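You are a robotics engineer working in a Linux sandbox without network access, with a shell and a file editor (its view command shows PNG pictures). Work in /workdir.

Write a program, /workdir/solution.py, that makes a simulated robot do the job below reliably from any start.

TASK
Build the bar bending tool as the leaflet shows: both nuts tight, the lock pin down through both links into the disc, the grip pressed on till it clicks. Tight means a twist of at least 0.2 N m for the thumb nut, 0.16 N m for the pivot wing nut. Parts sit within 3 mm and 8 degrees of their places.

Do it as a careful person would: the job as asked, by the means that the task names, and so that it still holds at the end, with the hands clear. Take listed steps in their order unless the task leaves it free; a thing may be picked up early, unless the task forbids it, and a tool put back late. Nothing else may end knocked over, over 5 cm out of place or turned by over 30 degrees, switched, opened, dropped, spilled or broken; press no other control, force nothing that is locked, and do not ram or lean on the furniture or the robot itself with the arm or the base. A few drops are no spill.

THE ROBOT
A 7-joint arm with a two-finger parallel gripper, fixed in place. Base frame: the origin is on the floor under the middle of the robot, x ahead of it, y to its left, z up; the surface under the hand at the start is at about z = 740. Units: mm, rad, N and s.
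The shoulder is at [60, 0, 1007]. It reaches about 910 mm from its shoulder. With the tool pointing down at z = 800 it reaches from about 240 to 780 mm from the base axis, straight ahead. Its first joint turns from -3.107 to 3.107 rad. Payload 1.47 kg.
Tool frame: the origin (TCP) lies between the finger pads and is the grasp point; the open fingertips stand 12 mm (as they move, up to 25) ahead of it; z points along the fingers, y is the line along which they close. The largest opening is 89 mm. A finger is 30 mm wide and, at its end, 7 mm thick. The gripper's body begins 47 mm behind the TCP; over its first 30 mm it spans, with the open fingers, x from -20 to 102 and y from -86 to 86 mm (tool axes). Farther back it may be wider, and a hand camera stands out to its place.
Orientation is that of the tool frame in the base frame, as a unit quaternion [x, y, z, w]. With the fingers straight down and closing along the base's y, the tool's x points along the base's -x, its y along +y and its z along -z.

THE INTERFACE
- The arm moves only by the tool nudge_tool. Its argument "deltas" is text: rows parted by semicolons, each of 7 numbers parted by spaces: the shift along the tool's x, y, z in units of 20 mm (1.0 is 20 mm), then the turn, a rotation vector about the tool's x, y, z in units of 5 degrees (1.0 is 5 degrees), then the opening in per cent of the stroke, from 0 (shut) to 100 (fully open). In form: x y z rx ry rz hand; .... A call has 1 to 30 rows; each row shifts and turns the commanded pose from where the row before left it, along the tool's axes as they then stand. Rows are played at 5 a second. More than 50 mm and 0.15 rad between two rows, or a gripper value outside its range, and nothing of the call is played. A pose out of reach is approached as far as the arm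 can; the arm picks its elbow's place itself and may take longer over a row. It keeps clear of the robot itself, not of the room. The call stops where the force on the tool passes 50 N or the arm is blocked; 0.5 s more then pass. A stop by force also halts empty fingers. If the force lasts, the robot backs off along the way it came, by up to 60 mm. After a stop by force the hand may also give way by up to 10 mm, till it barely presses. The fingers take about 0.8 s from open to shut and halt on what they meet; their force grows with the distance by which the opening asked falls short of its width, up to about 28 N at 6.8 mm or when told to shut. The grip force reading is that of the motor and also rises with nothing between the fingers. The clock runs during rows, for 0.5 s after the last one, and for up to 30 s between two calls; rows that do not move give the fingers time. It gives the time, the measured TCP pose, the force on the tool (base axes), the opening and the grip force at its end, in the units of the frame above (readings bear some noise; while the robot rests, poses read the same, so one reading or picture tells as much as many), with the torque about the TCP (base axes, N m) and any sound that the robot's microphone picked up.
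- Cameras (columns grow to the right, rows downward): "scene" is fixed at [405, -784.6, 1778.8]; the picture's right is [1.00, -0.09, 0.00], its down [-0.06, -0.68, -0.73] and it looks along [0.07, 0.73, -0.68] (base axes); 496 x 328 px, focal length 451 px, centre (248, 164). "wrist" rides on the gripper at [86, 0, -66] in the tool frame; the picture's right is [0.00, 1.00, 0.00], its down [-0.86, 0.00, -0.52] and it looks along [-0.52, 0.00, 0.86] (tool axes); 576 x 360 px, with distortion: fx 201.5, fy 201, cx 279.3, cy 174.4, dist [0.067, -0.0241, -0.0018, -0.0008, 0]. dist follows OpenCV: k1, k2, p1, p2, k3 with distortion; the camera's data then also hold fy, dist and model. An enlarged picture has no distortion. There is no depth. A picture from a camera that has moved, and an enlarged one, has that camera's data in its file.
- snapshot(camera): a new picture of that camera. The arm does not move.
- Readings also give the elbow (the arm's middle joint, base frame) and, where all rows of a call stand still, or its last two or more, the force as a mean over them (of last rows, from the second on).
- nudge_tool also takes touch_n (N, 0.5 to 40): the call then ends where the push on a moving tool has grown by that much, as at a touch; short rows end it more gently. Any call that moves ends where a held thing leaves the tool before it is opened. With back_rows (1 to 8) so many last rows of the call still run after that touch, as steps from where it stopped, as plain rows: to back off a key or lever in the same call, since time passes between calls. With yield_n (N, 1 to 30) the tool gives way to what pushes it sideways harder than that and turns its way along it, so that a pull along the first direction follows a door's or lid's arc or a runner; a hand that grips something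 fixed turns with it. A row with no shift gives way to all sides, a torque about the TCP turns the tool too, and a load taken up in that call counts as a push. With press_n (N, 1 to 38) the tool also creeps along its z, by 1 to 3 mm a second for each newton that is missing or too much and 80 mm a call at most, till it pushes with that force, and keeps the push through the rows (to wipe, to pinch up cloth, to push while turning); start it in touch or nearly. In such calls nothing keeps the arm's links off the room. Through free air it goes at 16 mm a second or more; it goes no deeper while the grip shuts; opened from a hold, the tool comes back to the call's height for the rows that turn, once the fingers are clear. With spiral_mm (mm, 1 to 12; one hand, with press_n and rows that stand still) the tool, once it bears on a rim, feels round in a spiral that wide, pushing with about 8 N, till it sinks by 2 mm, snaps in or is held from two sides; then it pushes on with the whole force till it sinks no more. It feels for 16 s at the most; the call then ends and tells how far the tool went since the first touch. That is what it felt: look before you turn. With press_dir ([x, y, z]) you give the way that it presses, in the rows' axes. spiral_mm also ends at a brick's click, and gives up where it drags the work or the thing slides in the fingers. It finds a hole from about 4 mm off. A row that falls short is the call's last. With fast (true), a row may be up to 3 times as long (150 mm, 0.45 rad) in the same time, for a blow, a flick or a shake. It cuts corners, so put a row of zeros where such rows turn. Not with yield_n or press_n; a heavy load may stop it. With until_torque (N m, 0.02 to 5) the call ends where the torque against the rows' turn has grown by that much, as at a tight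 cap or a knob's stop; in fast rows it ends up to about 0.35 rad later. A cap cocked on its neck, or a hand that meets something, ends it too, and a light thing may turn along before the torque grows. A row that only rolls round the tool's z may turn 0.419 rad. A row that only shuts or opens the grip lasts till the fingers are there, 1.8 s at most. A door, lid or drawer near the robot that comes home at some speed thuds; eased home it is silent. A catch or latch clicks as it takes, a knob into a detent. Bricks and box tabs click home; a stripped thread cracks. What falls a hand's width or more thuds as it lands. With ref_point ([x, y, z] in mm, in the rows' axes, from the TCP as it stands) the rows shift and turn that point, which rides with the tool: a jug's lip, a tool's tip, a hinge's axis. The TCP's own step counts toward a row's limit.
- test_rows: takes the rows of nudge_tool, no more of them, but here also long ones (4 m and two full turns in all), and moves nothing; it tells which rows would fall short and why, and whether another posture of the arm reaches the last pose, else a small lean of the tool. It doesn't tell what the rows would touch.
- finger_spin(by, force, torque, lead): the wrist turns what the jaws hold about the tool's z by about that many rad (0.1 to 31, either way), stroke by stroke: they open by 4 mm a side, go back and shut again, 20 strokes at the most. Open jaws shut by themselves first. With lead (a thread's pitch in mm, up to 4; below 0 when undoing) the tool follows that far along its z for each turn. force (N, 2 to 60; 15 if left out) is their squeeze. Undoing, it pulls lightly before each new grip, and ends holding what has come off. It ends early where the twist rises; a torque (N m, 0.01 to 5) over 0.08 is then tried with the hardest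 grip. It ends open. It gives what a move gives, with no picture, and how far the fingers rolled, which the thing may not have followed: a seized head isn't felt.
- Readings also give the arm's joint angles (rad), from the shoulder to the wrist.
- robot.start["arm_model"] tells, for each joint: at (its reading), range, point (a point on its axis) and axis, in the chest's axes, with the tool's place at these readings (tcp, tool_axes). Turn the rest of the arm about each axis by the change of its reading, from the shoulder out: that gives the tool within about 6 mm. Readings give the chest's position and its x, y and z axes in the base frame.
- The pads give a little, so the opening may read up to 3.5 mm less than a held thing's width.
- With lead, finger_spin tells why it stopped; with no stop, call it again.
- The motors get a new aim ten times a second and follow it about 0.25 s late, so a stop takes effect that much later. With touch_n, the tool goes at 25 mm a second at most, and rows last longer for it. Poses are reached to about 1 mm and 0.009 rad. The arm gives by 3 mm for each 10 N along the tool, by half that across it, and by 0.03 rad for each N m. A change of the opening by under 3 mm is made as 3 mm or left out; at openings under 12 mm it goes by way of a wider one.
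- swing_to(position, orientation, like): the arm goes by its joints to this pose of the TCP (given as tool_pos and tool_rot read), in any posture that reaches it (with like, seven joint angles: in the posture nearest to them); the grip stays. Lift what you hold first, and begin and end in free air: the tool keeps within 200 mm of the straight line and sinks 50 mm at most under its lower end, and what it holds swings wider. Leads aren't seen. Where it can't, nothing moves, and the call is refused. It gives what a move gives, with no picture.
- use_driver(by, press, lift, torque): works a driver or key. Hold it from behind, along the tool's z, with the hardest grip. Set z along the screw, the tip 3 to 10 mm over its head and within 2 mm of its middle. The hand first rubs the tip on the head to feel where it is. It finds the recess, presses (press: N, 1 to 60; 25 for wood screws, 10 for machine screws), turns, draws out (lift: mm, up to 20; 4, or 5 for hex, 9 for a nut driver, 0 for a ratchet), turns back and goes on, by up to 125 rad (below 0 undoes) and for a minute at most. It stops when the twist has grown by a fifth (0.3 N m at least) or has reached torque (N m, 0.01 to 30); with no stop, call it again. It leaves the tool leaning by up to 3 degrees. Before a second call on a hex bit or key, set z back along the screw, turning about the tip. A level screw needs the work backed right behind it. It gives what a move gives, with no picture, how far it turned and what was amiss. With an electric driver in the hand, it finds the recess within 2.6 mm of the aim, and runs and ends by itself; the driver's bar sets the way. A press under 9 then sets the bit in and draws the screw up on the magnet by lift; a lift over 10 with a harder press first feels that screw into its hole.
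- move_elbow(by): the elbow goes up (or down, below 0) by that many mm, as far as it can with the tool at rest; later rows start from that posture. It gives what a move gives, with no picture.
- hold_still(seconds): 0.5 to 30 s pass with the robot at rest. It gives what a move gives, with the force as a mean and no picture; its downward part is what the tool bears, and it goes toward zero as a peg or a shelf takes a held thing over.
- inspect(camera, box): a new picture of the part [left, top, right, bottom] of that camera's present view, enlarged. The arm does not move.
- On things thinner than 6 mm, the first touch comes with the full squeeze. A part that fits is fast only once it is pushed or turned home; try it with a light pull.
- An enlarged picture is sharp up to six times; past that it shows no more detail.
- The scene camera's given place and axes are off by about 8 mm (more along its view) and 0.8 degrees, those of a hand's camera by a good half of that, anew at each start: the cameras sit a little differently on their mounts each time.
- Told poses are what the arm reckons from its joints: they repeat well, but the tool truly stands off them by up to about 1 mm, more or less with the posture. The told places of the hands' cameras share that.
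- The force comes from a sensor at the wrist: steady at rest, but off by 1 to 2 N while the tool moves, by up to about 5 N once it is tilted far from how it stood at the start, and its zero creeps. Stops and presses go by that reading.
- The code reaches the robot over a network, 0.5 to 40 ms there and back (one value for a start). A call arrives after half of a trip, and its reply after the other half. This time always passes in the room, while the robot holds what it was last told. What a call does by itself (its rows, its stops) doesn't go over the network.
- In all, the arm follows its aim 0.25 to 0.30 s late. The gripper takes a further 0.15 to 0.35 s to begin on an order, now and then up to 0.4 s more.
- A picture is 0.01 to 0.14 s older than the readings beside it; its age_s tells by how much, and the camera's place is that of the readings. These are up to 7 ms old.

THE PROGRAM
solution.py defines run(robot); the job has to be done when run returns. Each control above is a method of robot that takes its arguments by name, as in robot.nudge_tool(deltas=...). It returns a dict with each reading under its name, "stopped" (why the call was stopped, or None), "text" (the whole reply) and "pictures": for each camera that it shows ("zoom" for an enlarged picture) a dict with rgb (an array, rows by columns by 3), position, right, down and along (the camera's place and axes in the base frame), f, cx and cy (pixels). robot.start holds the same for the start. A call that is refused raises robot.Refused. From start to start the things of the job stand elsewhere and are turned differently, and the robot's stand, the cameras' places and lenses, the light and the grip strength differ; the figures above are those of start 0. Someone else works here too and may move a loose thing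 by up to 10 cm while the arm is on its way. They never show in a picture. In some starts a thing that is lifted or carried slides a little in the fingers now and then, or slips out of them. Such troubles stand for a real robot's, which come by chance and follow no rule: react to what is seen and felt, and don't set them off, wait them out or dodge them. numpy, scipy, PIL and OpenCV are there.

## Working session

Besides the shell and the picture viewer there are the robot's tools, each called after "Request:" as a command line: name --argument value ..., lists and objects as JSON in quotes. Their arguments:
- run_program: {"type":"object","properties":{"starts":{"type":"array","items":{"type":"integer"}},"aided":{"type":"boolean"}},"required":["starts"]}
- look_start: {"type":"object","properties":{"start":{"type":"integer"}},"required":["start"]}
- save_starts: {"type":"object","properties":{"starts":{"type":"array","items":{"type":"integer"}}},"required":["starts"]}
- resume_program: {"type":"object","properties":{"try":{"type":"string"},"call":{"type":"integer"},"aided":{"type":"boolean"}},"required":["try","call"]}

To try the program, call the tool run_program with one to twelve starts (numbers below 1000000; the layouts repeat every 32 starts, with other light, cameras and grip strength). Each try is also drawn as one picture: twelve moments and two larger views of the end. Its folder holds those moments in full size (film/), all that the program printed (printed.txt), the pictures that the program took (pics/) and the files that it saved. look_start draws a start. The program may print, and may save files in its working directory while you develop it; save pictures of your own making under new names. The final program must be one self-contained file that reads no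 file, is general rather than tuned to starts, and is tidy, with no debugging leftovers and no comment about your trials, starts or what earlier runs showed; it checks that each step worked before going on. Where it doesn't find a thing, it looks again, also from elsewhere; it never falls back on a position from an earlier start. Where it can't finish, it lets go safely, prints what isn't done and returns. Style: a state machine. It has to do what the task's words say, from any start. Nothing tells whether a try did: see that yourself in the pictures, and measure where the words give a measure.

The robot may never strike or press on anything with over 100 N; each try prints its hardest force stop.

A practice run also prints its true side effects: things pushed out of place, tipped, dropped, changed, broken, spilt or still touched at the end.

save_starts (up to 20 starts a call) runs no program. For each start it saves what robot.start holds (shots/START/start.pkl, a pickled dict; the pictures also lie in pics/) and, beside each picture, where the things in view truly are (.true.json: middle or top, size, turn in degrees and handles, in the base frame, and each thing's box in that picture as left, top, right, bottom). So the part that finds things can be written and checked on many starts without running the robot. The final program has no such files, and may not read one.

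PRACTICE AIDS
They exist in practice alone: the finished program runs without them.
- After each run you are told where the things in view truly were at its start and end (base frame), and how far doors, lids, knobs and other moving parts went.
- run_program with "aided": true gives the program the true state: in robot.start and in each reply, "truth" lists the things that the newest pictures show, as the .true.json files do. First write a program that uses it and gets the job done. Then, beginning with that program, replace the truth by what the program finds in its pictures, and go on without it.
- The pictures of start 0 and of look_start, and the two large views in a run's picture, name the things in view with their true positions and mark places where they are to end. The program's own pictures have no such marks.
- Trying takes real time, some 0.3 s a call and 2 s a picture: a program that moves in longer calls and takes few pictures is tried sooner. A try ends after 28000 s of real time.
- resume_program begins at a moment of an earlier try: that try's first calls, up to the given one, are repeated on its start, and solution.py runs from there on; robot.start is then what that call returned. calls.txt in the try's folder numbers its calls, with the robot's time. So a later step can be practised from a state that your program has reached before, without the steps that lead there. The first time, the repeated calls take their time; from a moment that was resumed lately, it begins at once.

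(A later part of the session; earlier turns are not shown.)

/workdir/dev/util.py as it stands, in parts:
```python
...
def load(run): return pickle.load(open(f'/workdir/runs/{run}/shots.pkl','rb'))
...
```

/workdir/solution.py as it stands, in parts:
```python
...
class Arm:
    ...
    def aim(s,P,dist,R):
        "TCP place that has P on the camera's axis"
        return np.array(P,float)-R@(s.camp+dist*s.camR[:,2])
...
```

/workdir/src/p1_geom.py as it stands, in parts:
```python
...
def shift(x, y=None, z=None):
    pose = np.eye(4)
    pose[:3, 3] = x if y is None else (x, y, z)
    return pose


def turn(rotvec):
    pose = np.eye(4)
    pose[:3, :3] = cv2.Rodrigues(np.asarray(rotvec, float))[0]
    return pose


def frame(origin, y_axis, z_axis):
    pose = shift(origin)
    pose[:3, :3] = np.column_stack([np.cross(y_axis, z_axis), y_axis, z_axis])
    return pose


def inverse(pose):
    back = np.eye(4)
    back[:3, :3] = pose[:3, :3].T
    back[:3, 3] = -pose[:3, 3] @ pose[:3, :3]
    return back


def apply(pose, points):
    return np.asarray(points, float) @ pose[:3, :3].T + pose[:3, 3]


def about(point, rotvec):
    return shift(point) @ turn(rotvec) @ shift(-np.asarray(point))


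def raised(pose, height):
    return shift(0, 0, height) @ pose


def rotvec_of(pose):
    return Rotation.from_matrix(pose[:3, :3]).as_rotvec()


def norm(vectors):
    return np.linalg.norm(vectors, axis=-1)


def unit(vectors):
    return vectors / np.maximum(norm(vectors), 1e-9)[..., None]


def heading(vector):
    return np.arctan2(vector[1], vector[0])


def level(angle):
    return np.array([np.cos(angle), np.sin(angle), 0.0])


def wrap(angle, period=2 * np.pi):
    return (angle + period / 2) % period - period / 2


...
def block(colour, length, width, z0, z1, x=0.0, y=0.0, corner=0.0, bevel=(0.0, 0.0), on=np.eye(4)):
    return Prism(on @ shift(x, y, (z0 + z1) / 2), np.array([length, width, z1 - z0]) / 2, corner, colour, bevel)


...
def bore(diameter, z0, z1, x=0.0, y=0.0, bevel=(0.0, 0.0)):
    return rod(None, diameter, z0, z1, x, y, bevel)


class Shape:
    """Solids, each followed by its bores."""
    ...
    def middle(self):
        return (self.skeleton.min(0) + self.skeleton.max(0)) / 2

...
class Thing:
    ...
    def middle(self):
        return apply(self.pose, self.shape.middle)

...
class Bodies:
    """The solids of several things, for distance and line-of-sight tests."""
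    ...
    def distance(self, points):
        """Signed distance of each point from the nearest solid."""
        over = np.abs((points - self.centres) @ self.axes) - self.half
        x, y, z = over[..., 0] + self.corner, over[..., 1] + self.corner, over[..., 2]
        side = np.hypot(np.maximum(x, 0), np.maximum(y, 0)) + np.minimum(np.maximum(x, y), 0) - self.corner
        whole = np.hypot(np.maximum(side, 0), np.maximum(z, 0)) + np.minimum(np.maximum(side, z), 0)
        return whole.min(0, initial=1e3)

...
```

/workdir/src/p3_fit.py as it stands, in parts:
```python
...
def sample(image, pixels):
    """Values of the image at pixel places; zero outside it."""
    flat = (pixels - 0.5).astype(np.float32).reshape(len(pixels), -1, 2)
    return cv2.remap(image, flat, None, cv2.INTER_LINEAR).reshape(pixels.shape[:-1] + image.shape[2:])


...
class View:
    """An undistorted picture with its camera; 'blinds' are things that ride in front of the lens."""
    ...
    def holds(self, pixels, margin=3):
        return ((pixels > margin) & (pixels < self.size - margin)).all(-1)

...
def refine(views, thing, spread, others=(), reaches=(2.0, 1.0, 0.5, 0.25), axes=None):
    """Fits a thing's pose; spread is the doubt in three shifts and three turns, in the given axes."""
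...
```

View /workdir/tmp/a.png

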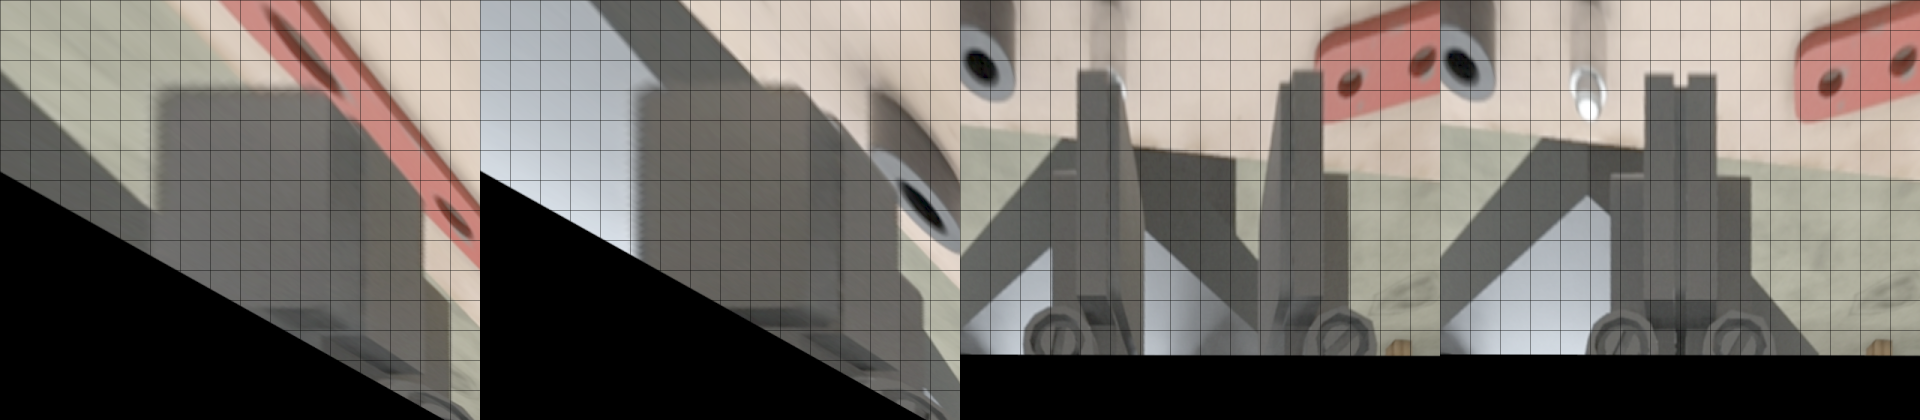

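View /workdir/tmp/b.png

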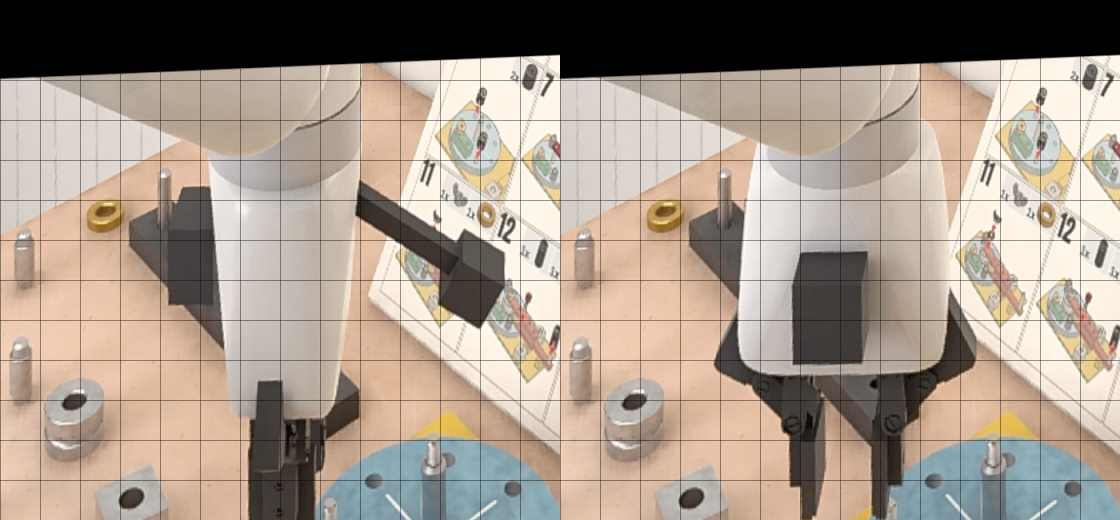

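```bash
cd /workdir; df -h . | tail -1; cat > src/p2_models.py <<'EOF'
# ---------------------------------------------------------------- the kit

STOP_HOLES = {angle: 58 * level(angle * DEG) for angle in (-45, 45, 90, 135, 180)}
BASE = Shape(
    block("yellow", 275, 156, 0, 8, 52.5, bevel=(0, 1)),
    rod("blue", 150, 8, 24), bore(8.5, 8, 24, 66, bevel=(None, 0)),
    *(bore(10.5, 8, 24, x, y, (None, 0)) for x, y, _ in STOP_HOLES.values()),
    rod("steel", 14, 24, 72.5, bevel=(0, 2)), rod("steel", 7.9, 72.5, 85.5, bevel=(None, 1)),
    rod("steel", 8, 24, 59, -29, -50, (0, 1)), rod("steel", 8, 24, 40, 5, -50, (0, 1.5)),
    rod("steel", 14, 8, 30, 122, 54, (0, 2)), rod("steel", 14, 8, 30, 122, -54, (0, 2)),
    block("yellow", 20, 40, 8, 23.8, 122), block("yellow", 16, 40, 8, 31.8, 176), spacing=4)
RACK = Shape(block("black", 244, 36, 0, 18), *(bore(10.7, 4, 18, 40 * k - 100, bevel=(None, 0)) for k in range(6)), spacing=4)
LEAFLET = Shape(block("white", 420, 299, 0, 2, y=149.5, on=turn(62 * DEG * X)), block("white", 420, 186, 0, 2, y=97), spacing=8)
WALL = Shape(block("white", 3000, 100, 0, 1200, y=245))

FLIP, ON_SIDE, ON_END = turn(np.pi * X), turn(np.pi / 2 * X), turn(np.pi / 2 * Y)
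UPRIGHT = np.eye(4)


@dataclass
class Hold:
    """A place for the pads: they meet the part from both sides of the point; across=None is any way round its axis."""
    point: tuple
    width: float
    across: np.ndarray = None
    depth: float = 6.0
    cost: float = 0.0


@dataclass(eq=False)
class Kind:
    """A sort of part. It looks the same 'folds' times in a turn (0: round), and upside down if 'flips'."""
    name: str
    shape: Shape
    colours: tuple
    holds: list
    lies: tuple = (UPRIGHT, ON_END)
    folds: int = 0
    flips: bool = True

    @cached_property
    def rests(self):
        """Its poses on a level top at z = 0, with its middle over the origin; the usual one first."""
        poses = [lie @ shift(-self.shape.middle) for lie in self.lies]
        return [raised(pose, -apply(pose, self.shape.skeleton)[:, 2].min()) for pose in poses]

    @cached_property
    def twins(self):
        """The turns that leave it looking the same, apart from those of a round part about its axis."""
        folds = max(self.folds, 1)
        overs = [UPRIGHT] + [about(self.shape.middle * Z, np.pi * X)] * self.flips
        return [turn(2 * np.pi * k / folds * Z) @ over for k in range(folds) for over in overs]

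    @property
    def height(self):
        return 2 * self.shape.middle[2]


def ring_shape(colour, diameter, height, hole, bevel=0.8):
    return Shape(rod(colour, diameter, 0, height, bevel=(bevel, bevel)), bore(hole, 0, height, bevel=(1, 1)), spacing=2)


def former_shape(diameter, flange):
    return Shape(rod("steel", diameter, 0, flange, bevel=(0.8, 0)), bore(14.6, 0, 24, bevel=(1, None)),
                 rod("steel", diameter, 24 - flange, 24, bevel=(0, 0.8)), bore(14.6, 0, 24, bevel=(None, 1)))


def wing(side):
    upright = shift(0, 2.25, 0) @ ON_SIDE
    return block("steel", 19, 10.6, 0, 4.5, corner=3.5, on=upright @ shift(13.9 * side, 12.8, 0) @ turn(57 * side * DEG * Z))


def down_the_side(width, *heights, across=None, x=0.0):
    return [Hold((x, 0, z), width, across, cost=0.5 * k) for k, z in enumerate(heights)]


SQUARE_FORMER = Kind("square former", Shape(block("steel", 34, 34, 0, 24, corner=2), bore(14.7, 0, 24)), ("steel",),
                     down_the_side(34, 14, 19, across=Y), folds=4)
SMALL_FORMER = Kind("small former", former_shape(36, 8.8), ("steel",), down_the_side(36, 9, 14, 19))
LARGE_FORMER = Kind("large former", former_shape(48, 8.2), ("steel",), down_the_side(48, 9, 14, 19))
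ANVIL = Kind("anvil block", Shape(block("green", 64, 24, 0, 22, corner=2), bore(8.8, 0, 22, -17), bore(8.8, 0, 22, 17)),
             ("green",), down_the_side(24, 13, 17, across=Y), (UPRIGHT, ON_SIDE, ON_END), folds=2)
THUMB_NUT = Kind("thumb nut", Shape(rod("brass", 14, 0, 5.7, bevel=(0, None)), bore(8.5, 0, 17, bevel=(0.5, None)),
                                    rod("brass", 26, 5.7, 17), bore(8.5, 0, 17, bevel=(None, 0.5)), spacing=2),
                 ("brass",), down_the_side(26, 10), (UPRIGHT, FLIP, ON_END), flips=False)
STOP_PIN = Kind("plain stop pin", Shape(rod("steel", 10, 0, 54, bevel=(1.7, 1.7)), spacing=2), ("steel",),
                down_the_side(10, 38, 45))
STOP_ROLLER = Kind("stop roller", ring_shape("black", 24, 26, 10.6), ("black",), down_the_side(24, 14, 20))
LINK = Kind("lever link", Shape(block("red", 154, 28, 0, 8, 62, corner=8), bore(14.4, 0, 8), bore(8.6, 0, 8, 66),
                                *(bore(10.4, 0, 8, x) for x in (45, 96, 124))),
            ("red",), [Hold((x, 0, 4), 28, Y, 3, 0.5 * k) for k, x in enumerate((70, 78, 88))], (UPRIGHT, ON_SIDE), folds=1)
SHOULDERED_PIN = Kind("shouldered pin", Shape(rod("steel", 10, 0, 7.5, bevel=(1.65, 0)), rod("steel", 10, 31.5, 39, bevel=(0, 1.65)),
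                                              rod("steel", 14, 7.5, 31.5, bevel=(0.4, 0.4)), spacing=2),
                      ("steel",), down_the_side(14, 19.5, 25))
PRESSURE_ROLLER = Kind("pressure roller", ring_shape("brass", 30, 23.5, 14.6), ("brass",), down_the_side(30, 12, 18))
HANDLE = Kind("lever handle", Shape(block("red", 56, 24, 0, 23.6, 14), bore(14.5, 0, 23.6), bore(14.5, 0, 23.6, 28),
                                    block("red", 82, 19.8, 0, 9.8, 83), rod("steel", 14, 9.8, 62, 110, bevel=(0, 2))),
              ("red",), down_the_side(24, 12, 17, across=Y, x=28), (UPRIGHT, ON_SIDE, inverse(ON_SIDE)), folds=1, flips=False)
WASHER = Kind("thrust washer", ring_shape("brass", 28, 8, 14.6, 0.6), ("brass",), [Hold((0, 0, 4), 28, depth=3)])
WING_NUT = Kind("wing nut", Shape(rod("steel", 17.6, 0, 12, bevel=(0.5, 0.8)), bore(8.5, 0, 12, bevel=(0.6, 0.6)),
                                  wing(1), wing(-1), spacing=2),
                ("steel",), [Hold((0, 0, 8), 17.6, Y)], (UPRIGHT, FLIP, turn(115 * DEG * X), ON_SIDE), folds=2, flips=False)
LOCK_PIN = Kind("lock pin", Shape(rod("steel", 8, 0, 53, bevel=(1.8, None)), rod("red", 14, 53, 58, bevel=(0, None)),
                                  rod("red", 20, 58, 72, bevel=(1.5, 2.5)), spacing=2),
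                ("red", "steel"), [Hold((0, 0, 64.5), 20, depth=7)], (turn(84.2 * DEG * Y), FLIP), flips=False)
GRIP = Kind("grip", Shape(rod("black", 26, 0, 52), bore(14.6, 0, 52, bevel=(1.2, None)), rod("black", 26, 52, 62, bevel=(None, 2.6))),
            ("black",), [Hold((0, 0, 46), 26, depth=8)], (ON_END, UPRIGHT, FLIP), flips=False)


@dataclass(eq=False)
class Step:
    """A part's seat in the base's frame, and the heights over it at which it meets a pin or a hole."""
    kind: Kind
    seat: tuple
    entries: tuple
    torque: float = 0.0


STEPS = (
    Step(SQUARE_FORMER, (122, -54, 8), (22,)),
    Step(SMALL_FORMER, (122, 54, 8), (22,)),
    Step(ANVIL, (-12, -50, 24), (35, 16)),
    Step(THUMB_NUT, (-29, -50, 46), (13,), torque=0.2),
    Step(STOP_PIN, STOP_HOLES[135] + 8 * Z, (16,)),
    Step(STOP_PIN, STOP_HOLES[-45] + 8 * Z, (16,)),
    Step(STOP_ROLLER, STOP_HOLES[135] + 24 * Z, (38,)),
    Step(STOP_ROLLER, STOP_HOLES[-45] + 24 * Z, (38,)),
    Step(LINK, (0, 0, 24), (61.5, 48.5)),
    Step(LARGE_FORMER, (0, 0, 32), (53.5, 40.5)),
    Step(SHOULDERED_PIN, (45, 0, 24.5), (7.5,)),
    Step(SHOULDERED_PIN, (96, 0, 24.5), (7.5,)),
    Step(SHOULDERED_PIN, (124, 0, 24.5), (7.5,)),
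    Step(PRESSURE_ROLLER, (45, 0, 32), (31.5, 24)),
    Step(HANDLE, (96, 0, 32), (31.5, 24)),
    Step(LINK, (0, 0, 56), (29.5, 16.5, 7.5)),
    Step(WASHER, (0, 0, 64), (21.5, 8.5)),
    Step(WING_NUT, (0, 0, 72.5), (13,), torque=0.16),
    Step(LOCK_PIN, (66, 0, 11), (53, 21, 13)),
    Step(GRIP, (206, 0, 42), (52,)),
)
KINDS = {step.kind.name: step.kind for step in STEPS}


# ---------------------------------------------------------------- the robot's own shape and reach

FULL_OPENING = 88.7
CAMERA_MOUNT = frame((86.3, 0, -66.3), unit(np.array([-0.856, 0, -0.517])), unit(np.array([-0.517, 0, 0.856])))


def fingertip(width):
    """How far the fingertips stand ahead of the TCP at this opening."""
    return np.sqrt(55 ** 2 - (width / 2 - 8.9) ** 2) - 30.0


@lru_cache(maxsize=None)
def hand_shape(width, whole=True):
    tip, inner, prisms = fingertip(width), width / 2, []
    for side in (UPRIGHT, turn(np.pi * Z)):
        prisms += [block("black", 30, 7, tip - 17, tip, y=inner + 3.5, on=side),
                   block("black", 30, 12, tip - 42, tip - 17, y=inner + 6, on=side),
                   block("black", 33, 15, tip - 54, tip - 41, y=inner + 8.5, on=side),
                   block("black", 30, 48, -9, 6, y=24, on=side @ shift(0, inner + 10, tip - 48) @ turn(-40 * DEG * X))]
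    if whole:
        prisms += [block("white", 66, 108, -150, -47, corner=12), block("black", 22, max(132, width + 84), -90, -50),
                   block("black", 30, 38, -120, -68, -45), block("black", 40, 44, -102, -55, 89),
                   block("black", 60, 16, -140, -80, 60), rod("white", 96, -300, -150)]
    return Shape(*prisms)


def azimuth(point):
    return heading(np.asarray(point) - SHOULDER)


def tool_pose(point, twist=0.0, tilt=np.zeros(3)):
    """Fingers down, the camera turned by 'twist' from the side away from the robot, and then tilted."""
    return shift(point) @ turn(tilt) @ turn((azimuth(point) + twist) * Z) @ FLIP


def twist_and_tilt(pose):
    axis = np.cross(-Z, pose[:3, 2])
    tilt = unit(axis) * np.arctan2(norm(axis), -pose[2, 2])
    return wrap(heading((turn(-tilt) @ pose)[:3, 0]) - azimuth(pose[:3, 3])), tilt


def posture(poses):
    """For tool poses, with the elbow up: is each within easy reach, where is the wrist, how lies the forearm."""
    point, finger = poses[..., :3, 3] - SHOULDER, poses[..., :3, 2]
    forearm = unit(point * (1, 1, 0))
    for _ in range(6):
        offset = unit(forearm - finger * (forearm * finger).sum(-1, keepdims=True))
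        wrist = point - 247 * finger - 76 * offset
        span = np.maximum(norm(wrist), 1.0)
        pitch = np.arcsin(wrist[..., 2] / span) - 0.2225 - np.arccos(
            np.clip((351.2 ** 2 + span ** 2 - 297.7 ** 2) / (702.4 * span), -1, 1))
        forearm = unit(wrist * (1, 1, 0)) * np.cos(pitch)[..., None] + np.sin(pitch)[..., None] * Z
    bend, roll = (forearm * offset).sum(-1), (offset * poses[..., :3, 0]).sum(-1)
    ahead = (wrist * unit(point * (1, 1, 0))).sum(-1)
    easy = (span < 640) & (ahead > 105) & (bend > 0.3) & (roll > np.cos(160 * DEG))
    return easy, wrist + SHOULDER, forearm


EOF
cat > src/p5_arm.py <<'EOF'
# ---------------------------------------------------------------- clearance and paths

class Setback(Exception):
    """A step did not go as meant."""


class Room:
    """What stands in the way of the hand and of what it holds."""

    def __init__(self, things):
        self.things = list(things)
        self.middles = np.reshape([thing.middle for thing in self.things], (-1, 3))
        self.radii = np.array([thing.shape.radius for thing in self.things])
        self.bodies = [Bodies([thing]) for thing in self.things]
        self.skeletons = [thing.skeleton for thing in self.things]
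        self.tall = Bodies([thing for thing in self.things if thing.shape in (LEAFLET, WALL)])

    def gap(self, mover, enough=25.0):
        """The mover's distance from the nearest thing, counted up to 'enough'."""
        body, points, gap = Bodies([mover]), mover.skeleton, enough
        for k in np.flatnonzero(body.distance(self.middles) < self.radii + enough):
            skeleton = self.skeletons[k]
            near = ((points > skeleton.min(0) - gap) & (points < skeleton.max(0) + gap)).all(1)
            if near.any() or skeleton[:, 2].max() > points[:, 2].min() - gap:
                gap = min(self.bodies[k].distance(points[near]).min(initial=gap), body.distance(skeleton).min())
            if gap < 0:
                break
        return gap

    def hand_gap(self, pose, width, enough=25.0):
        easy, wrist, forearm = posture(pose)
        if not easy or self.tall.distance(wrist - np.outer((0, 80, 160, 240), forearm)).min() < 80:
            return -1.0
        hand = Thing("hand", hand_shape(round(width)), pose)
        return min(self.gap(hand, enough), self.tall.distance(hand.skeleton).min() - 4)

    def passable(self, poses, width, held=None, margin=10.0):
        return all(self.hand_gap(pose, width, margin) >= margin
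                   and (held is None or self.gap(held.at(pose @ held.pose), margin) >= margin) for pose in poses)

    def route(self, start, end, width, held=None):
        """Tool poses from start to end: straight if that is clear, else over or round what is in the way."""
        def waypoint(pose, rise, pull):
            twist, tilt = twist_and_tilt(pose)
            spare = np.clip(norm((pose[:3, 3] - SHOULDER)[:2]) - 430, -pull, pull)
            point = pose[:3, 3] + rise * Z - spare * level(azimuth(pose[:3, 3]))
            return tool_pose(point, np.clip(twist, -2.4, 2.4), tilt * (1 - min(pull / 250, 1))) if pull else raised(pose, rise)

        detours = sorted(product((0, 40, 100, 200), (0, 120, 300), (0, 120, 300)), key=lambda d: 3 * d[0] + d[1] + d[2])
        for margin, (rise, pull_start, pull_end) in product((10.0, 2.0), detours):
            corners = [start, waypoint(start, rise, pull_start), waypoint(end, rise, pull_end), end]
            poses = [pose for a, b in zip(corners, corners[1:]) for pose in glide(a, b)]
            if self.passable([pose for pose in poses if not np.allclose(pose, start)], width, held, margin):
                return poses
        raise Setback("no clear way for the hand")


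def glide(start, end, stride=32.0):
    """Poses along a straight line, the wrist turning the way that its range allows."""
    (twist0, tilt0), (twist1, tilt1) = twist_and_tilt(start), twist_and_tilt(end)
    way, spin = end[:3, 3] - start[:3, 3], twist1 - twist0 + wrap(azimuth(end[:3, 3]) - azimuth(start[:3, 3]))
    count = int(max(norm(way) / stride, (abs(spin) + norm(tilt1 - tilt0)) / 0.13)) + 1
    upright = turn((twist0 + azimuth(start[:3, 3])) * Z) @ FLIP
    return [shift(start[:3, 3] + share * way) @ turn(tilt0 + share * (tilt1 - tilt0)) @ turn(share * spin * Z) @ upright
            for share in np.arange(1, count + 1) / count]


def line(start, end, stride, swing=0.1):
    """Poses along a straight line, turning the short way."""
    way, rotvec = end[:3, 3] - start[:3, 3], rotvec_of(inverse(start) @ end)
    count = int(max(norm(way) / stride, norm(rotvec) / swing)) + 1
    return [shift(share * way) @ start @ turn(share * rotvec) for share in np.arange(1, count + 1) / count]


# ---------------------------------------------------------------- the arm and its camera

class Arm:
    """Keeps track of the commanded pose, as the robot takes only steps from it."""

    def __init__(self, robot):
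        self.robot = robot
        self.lens = robot.start["pictures"]["wrist"]
        self.correction = np.eye(4)
        self.note(robot.start)
        self.aim, self.opening = self.pose, self.width

    def note(self, reply):
        self.reply = reply
        self.pose = shift(reply["tool_pos"]) @ turn(Rotation.from_quat(reply["tool_rot"]).as_rotvec())
        self.force, self.torque = np.array(reply["contact_force"]), np.array(reply["ft_torque"])
        self.width = reply["width"]

    def play(self, poses, **options):
        """Runs through the poses; gives the reason if the robot stopped on the way."""
        for first in range(0, len(poses), 30):
            rows, last = [], self.aim
            for pose in poses[first:first + 30]:
                step, last = inverse(last) @ pose, pose
                row = *step[:3, 3] / 20, *rotvec_of(step) / (5 * DEG), np.clip(100 * self.opening / FULL_OPENING, 0, 100)
                rows.append(" ".join(f"{number:.5f}" for number in row))
            self.note(self.robot.nudge_tool(deltas="; ".join(rows), **options))
            slip, skew = self.pose[:3, 3] - last[:3, 3], rotvec_of(inverse(last) @ self.pose)
            play = 0.9 + 0.3 * norm(self.force)
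            self.aim = shift(slip - np.clip(slip, -play, play)) @ last @ turn(skew - np.clip(skew, -0.008, 0.008))
            if self.reply["stopped"] or options.keys() & {"press_n", "yield_n"}:
                self.aim = self.pose
            if self.reply["stopped"]:
                return self.reply["stopped"]
        return None

    def move(self, pose, stride=20.0, rest=0, **options):
        return self.play(line(self.aim, pose, stride) + [pose] * rest, **options)

    def wait(self, rows=2):
        self.play([self.aim] * rows)

    def set_opening(self, width):
        self.opening = width
        self.wait(1)

    def travel(self, pose, room, held=None):
        stopped = self.play(room.route(self.aim, pose, max(self.width, self.opening), held) + [pose])
        if not stopped and abs(np.sin(self.reply["joint angles"][1]) * np.sin(self.reply["joint angles"][2])) > 0.15:
            self.note(self.robot.move_elbow(by=150))
            self.aim = self.pose
            stopped = self.move(pose, rest=1)
        if stopped or norm(self.pose[:3, 3] - pose[:3, 3]) > 5:
            raise Setback(f"the hand did not get to its place ({stopped or 'out of reach'})")

    def picture(self, box=None):
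        rows, columns = self.lens["rgb"].shape[:2]
        reply = self.robot.inspect(camera="wrist", box=box or [0, 0, columns, rows])
        fingers = Thing("fingers", hand_shape(round(self.width), False), self.pose)
        return View(reply["pictures"]["zoom"], self.correction, [fingers])

    def look_at(self, points, margin=8.0):
        """A picture enlarged on the points, with that many mm round them."""
        local = apply(inverse(self.pose @ CAMERA_MOUNT @ self.correction), np.reshape(points, (-1, 3)))
        flat = np.concatenate([local[:, :2] - margin, local[:, :2] + margin]) / np.tile(np.maximum(local[:, 2:], 20), (2, 1))
        square = np.minimum((flat ** 2).sum(1, keepdims=True), 2)
        bent = flat * (1 + self.lens["dist"][0] * square + self.lens["dist"][1] * square ** 2)
        full = np.array(self.lens["rgb"].shape[1::-1])
        pixels = np.clip(bent * self.lens["f"] + (self.lens["cx"], self.lens["cy"]), 0, full)
        size = full * max((np.ptp(pixels, axis=0) / full).max(), 1 / 6)
        corner = np.clip((pixels.min(0) + pixels.max(0) - size) / 2, 0, full - size)
        return self.picture([int(number) for number in (*corner, *corner + size)])

    def go_and_see(self, point, room, distance, slant=np.zeros(3)):
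        """Brings the camera over the point, as nearly along Z + slant as reach and room allow."""
        outward, options = level(azimuth(point)), []
        twist_now = twist_and_tilt(self.aim)[0]
        for twist, lean, sight in product(np.arange(-150, 151, 30) * DEG, (0, 0.25, 0.5), (0.2, 0.36, 0.52)):
            pose = tool_pose(point, twist, lean * np.cross(outward, Z))
            back = pose[:3, :3] @ (np.sin(sight), 0, -np.cos(sight))
            pose[:3, 3] += distance * back - pose[:3, :3] @ CAMERA_MOUNT[:3, 3]
            options.append((norm(back - unit(Z + slant)) + 0.08 * abs(twist - twist_now) + 0.3 * abs(sight - 0.36), pose))
        for _, pose in sorted(options, key=lambda option: option[0]):
            if pose[2, 3] > TABLE_Z + 110 and room.hand_gap(pose, self.opening) >= 20:
                return self.travel(pose, room)
        raise Setback("no place to look from")


EOF
cat > src/p4_see.py <<'EOF'
# ---------------------------------------------------------------- colours

def colour_masks(view):
    """Sorts the pixels by their colour, judged against that of the bench top."""
    logs = np.log(cv2.GaussianBlur(view.rgb.astype(np.float32), (0, 0), 1.2) + 6)
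    tones = np.stack([logs[..., 0] - logs[..., 1], logs[..., 1] - logs[..., 2], logs.max(-1)], -1)
    woody = ((tones > (0.05, 0.0, 4.2)) & (tones < (0.45, 0.5, 5.55))).all(-1)
    bench = np.median(tones[woody], 0) if woody.mean() > 0.05 else np.array([0.2, 0.17, 5.2])
    red, yellow, light = np.moveaxis(tones - bench, -1, 0)
    tests = {"red": (red > 0.3) & (yellow < 0.7 * red),
             "brass": (yellow > 0.3) & (red > -0.3),
             "green": (red < -0.45) & (yellow > -0.17),
             "blue": (red < -0.36) & (yellow < -0.17),
             "black": light < -0.85,
             "steel": red + yellow < -0.13}
    masks, free = {}, np.ones(red.shape, bool)
    for name, test in tests.items():
        masks[name], free = test & free, free & ~test
    masks["bench"] = free
    masks["white"] = (red < -0.07) & (light > -0.15) & ~masks["blue"]
    return masks


def find_pattern(view, centre, reach, z, pattern):
    """The level pose near the centre at which pattern(x, y), weights for some colours, agrees best with the view."""
    cell, masks = 4.0, colour_masks(view)
    span, own = np.arange(-reach - 250, reach + 251, cell), np.arange(-248, 249, cell)
    ground = np.stack([*np.meshgrid(span + centre[0], span + centre[1]), np.full((len(span),) * 2, z)], -1)
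    plans = {name: sample(mask.astype(np.float32), view.pixels(ground)) for name, mask in masks.items()}
    (x, y), best = np.meshgrid(own, own), (-1.0, None)
    for angle in np.arange(0, 360, 4) * DEG:
        weights = pattern(x * np.cos(angle) + y * np.sin(angle), y * np.cos(angle) - x * np.sin(angle))
        score = sum(cv2.matchTemplate(plans[name], weight.astype(np.float32), cv2.TM_CCORR) / weight[weight > 0].sum()
                    for name, weight in weights.items()) / len(weights)
        row, column = np.add(np.unravel_index(score.argmax(), score.shape), len(own) // 2)
        if score.max() > best[0]:
            best = score.max(), shift(*ground[row, column, :2], TABLE_Z) @ turn(angle * Z)
    return best


def base_pattern(x, y):
    disc, plate, around = np.hypot(x, y) < 75, (abs(x - 52) < 137) & (abs(y) < 78), (abs(x - 52) < 165) & (abs(y) < 105)
    return {"blue": 1.5 * disc - 0.5 * around, "brass": 1.5 * (plate & ~disc) - 0.5 * around}


def leaflet_pattern(x, y):
    sheet, around = (abs(x) < 212) & (abs(y - 20) < 20), (abs(x) < 245) & (abs(y + 10) < 30)
    return {"white": 1.0 * sheet - (around & ~sheet), "bench": 1.0 * (around & ~sheet) - sheet}


def rack_pattern(x, y):
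    return {"black": 2.0 * ((abs(x) < 124) & (abs(y) < 20)) - ((abs(x) < 144) & (abs(y) < 40))}


EOF
cat > dev/tail.py <<'EOF'


# ---- development harness
import pickle as _pk, time as _time, traceback as _tb
class _Rec:
    def __init__(s,robot):
        s.r=robot; s.start=robot.start; s.Refused=robot.Refused; s.log=[]; s.n=0; s.f=open('trace.txt','w'); s.t=0
    def __getattr__(s,name):
        def call(**k):
            try: r=getattr(s.r,name)(**k)
            except s.Refused as e:
                s.log.append((name,k,str(e))); s.f.write(f'   REFUSED {name} {e}\n'); raise
            c=dict(r); c['pictures']={}
            for cam,p in (r.get('pictures') or {}).items():
                s.n+=1; c['pictures'][cam]={**p,'rgb':f'{s.n:03d}_{cam}.png'}
            s.log.append((name,k,c))
            if 'tool_pos' in r:
                s.t=r['time_s']
                extra=[l for l in r['text'].split('\n') if l.split(':')[0] not in ('time_s','tool_pos','tool_rot','contact_force','ft_torque','width','finger_force','joint angles','elbow','chest position','chest axes') and not l.startswith('joints allow')]
                o={a:(round(b,2) if isinstance(b,float) else b) for a,b in k.items() if a not in('deltas','press_dir')}
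                s.f.write(f"   {len(s.log)} t{r['time_s']} {name[:6]} n{k.get('deltas','').count(';')+1} {o or ''} p{r['tool_pos']} F{r['contact_force']} T{r['ft_torque']} w{r['width']}/{r['finger_force']} j7 {r['joint angles'][6]} {' | '.join(extra)}\n".replace(', ',',').replace("'",''))
            else: s.f.write(f'   {len(s.log)} pic {s.n}\n')
            s.f.flush()
            return r
        return call
_run=run
_rec=None
def dbg(*a):
    with np.printoptions(precision=2,suppress=True,linewidth=200):
        _rec.f.write(' '.join(f'{x:.2f}' if isinstance(x,(float,np.floating)) else str(x) for x in a)+'\n'); _rec.f.flush()
def run(robot):
    global _rec
    _rec=_Rec(robot); t=_time.time(); c=_time.process_time()
    try: _run(_rec)
    except Exception:
        dbg(_tb.format_exc()); print(_tb.format_exc()[-600:])
    finally:
        _pk.dump((robot.start,_rec.log),open('log.pkl','wb'))
        dbg('real',_time.time()-t,'cpu',_time.process_time()-c,'pics',_rec.n)
EOF
cat > dev/e6.py <<'EOF'
def run(robot):
    arm=Arm(robot); room=Room([])
    sc,pose=find_pattern(View(robot.start['pictures']['scene']),(400,0),700,TABLE_Z+16,base_pattern)
    dbg('scene base',sc,pose[:3,3],heading(pose[:3,0])/DEG)
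    arm.opening=0
    arm.move(raised(arm.aim,max(1050-arm.aim[2,3],0)))
    arm.travel(tool_pose(pose[:3,3]+300*Z),room)
    v=arm.picture(); sc,pose=find_pattern(v,pose[:3,3],100,TABLE_Z+16,base_pattern)
    dbg('wrist base',sc,pose[:3,3],heading(pose[:3,0])/DEG)
    base=Thing('base',BASE,pose)
    p=pose[:3,3]; out=level(azimuth(p))
    arm.travel(tool_pose(p+310*Z,0,.5*np.cross(out,Z)),room)
    v=arm.picture(); sc,lp=find_pattern(v,p,350,TABLE_Z,leaflet_pattern); dbg('leaflet',sc,lp[:3,3],heading(lp[:3,0])/DEG)
    L,s=refine([v],Thing('leaflet',LEAFLET,lp),(10,10,0,0,0,.05),reaches=(8,4,2,1.5)); lp=L.pose; dbg('leaflet',s,lp[:3,3],heading(lp[:3,0])/DEG)
    sc,rp=find_pattern(v,p,500,TABLE_Z+14,rack_pattern); dbg('rack',sc,rp[:3,3],heading(rp[:3,0])/DEG)
    room=Room([base,L,Thing('wall',WALL,lp)])
    disc=apply(pose,[75*level(a)+24*Z for a in range(7)]+[85*Z])
    for twist,off in ((0,(0,0,220)),(0,(-40,45,150)),(0,(-40,-45,150)),(0,(0,0,160)),(2.1,(0,0,160)),(-2.1,(0,0,160))):
        arm.travel(tool_pose(p+turn(azimuth(p)*Z)[:3,:3]@off,twist),room); arm.look_at(disc)
    for x,y in ((-370,50),(-370,-230),(-120,-220),(130,-220),(390,-230),(390,50)):
        try: arm.go_and_see(apply(lp,(x,y,0)),room,340)
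        except Setback as e: dbg('setback',e); continue
        dbg('view',x,y,apply(inverse(lp),(arm.pose@CAMERA_MOUNT)[:3,3]),np.array(twist_and_tilt(arm.pose)[0])/DEG,arm.reply['joint angles'])
        for dx,dy in product((-70,70),(-75,75)):
            arm.look_at(apply(lp,[(x+dx+a,y+dy+b,0) for a in (-70,70) for b in (-75,75)]),5)
    sc=View(robot.start['pictures']['scene']); u=sc.pixels(apply(lp@turn(62*DEG*X),[(x,y,0) for x in (85,205) for y in (5,95)]))
    robot.inspect(camera='scene',box=[int(v) for v in (*u.min(0)-8,*u.max(0)+8)])
EOF
cat src/p1*.py src/p2*.py src/p3*.py src/p4*.py src/p5*.py dev/e6.py dev/tail.py > solution.py; python3 -c "
exec(open('solution.py').read())
import pickle,json,time
for s in range(12):
    d=pickle.load(open(f'shots/{s}/start.pkl','rb')); b=json.load(open(f'shots/{s}/pics/000_scene.true.json'))['things'][0]; t=time.time()
    sc,p=find_pattern(View(d['pictures']['scene']),(400,0),700,756,base_pattern); print(s,round(float(sc),2),(apply(p,(52.5,0,43))-b['centre']).round(),round(heading(p[:3,0])/DEG-b['yaw']),round(time.time()-t,1),end='; ')
    T=shift(d['tool_pos'])@turn(Y*np.pi); print(posture(T)[0],(posture(T)[1]-np.array(d['arm_model']['point'][4])-[0,0,1007]).round())
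"
```

```text
/dev/vda        252G  1.6G   80G   2% /
0 0.64 [ -4. -15.   0.] -2 0.3; True [-15.  23.   0.]
1 0.38 [18. -6.  0.] -2 0.3; True [-6. 11.  0.]
2 0.8 [-0. -6.  0.] -1 0.3; True [0. 0. 0.]
3 0.83 [-20.  -4.   0.] 0 0.3; True [-0. -0.  0.]
4 0.75 [ 4. -6.  0.] -2 0.3; True [ 0. -0.  0.]
5 0.78 [-14. -10.   0.] -4 0.3; True [0. 0. 0.]
6 0.79 [22. 17.  0.] 1 0.3; True [-0. -0.  0.]
7 0.61 [  4. -33.   0.] 2 0.3; True [-0.  0.  0.]
8 0.84 [-9.  3.  0.] 0 0.3; True [0. 1. 0.]
9 0.77 [-23.  12.   0.] -4 0.3; True [0. 0. 0.]
10 0.56 [13.  6.  0.] 1 0.3; True [-0.  0.  0.]
11 0.85 [-6.  7.  0.] 1 0.3; False [-17.  29.   0.]
```

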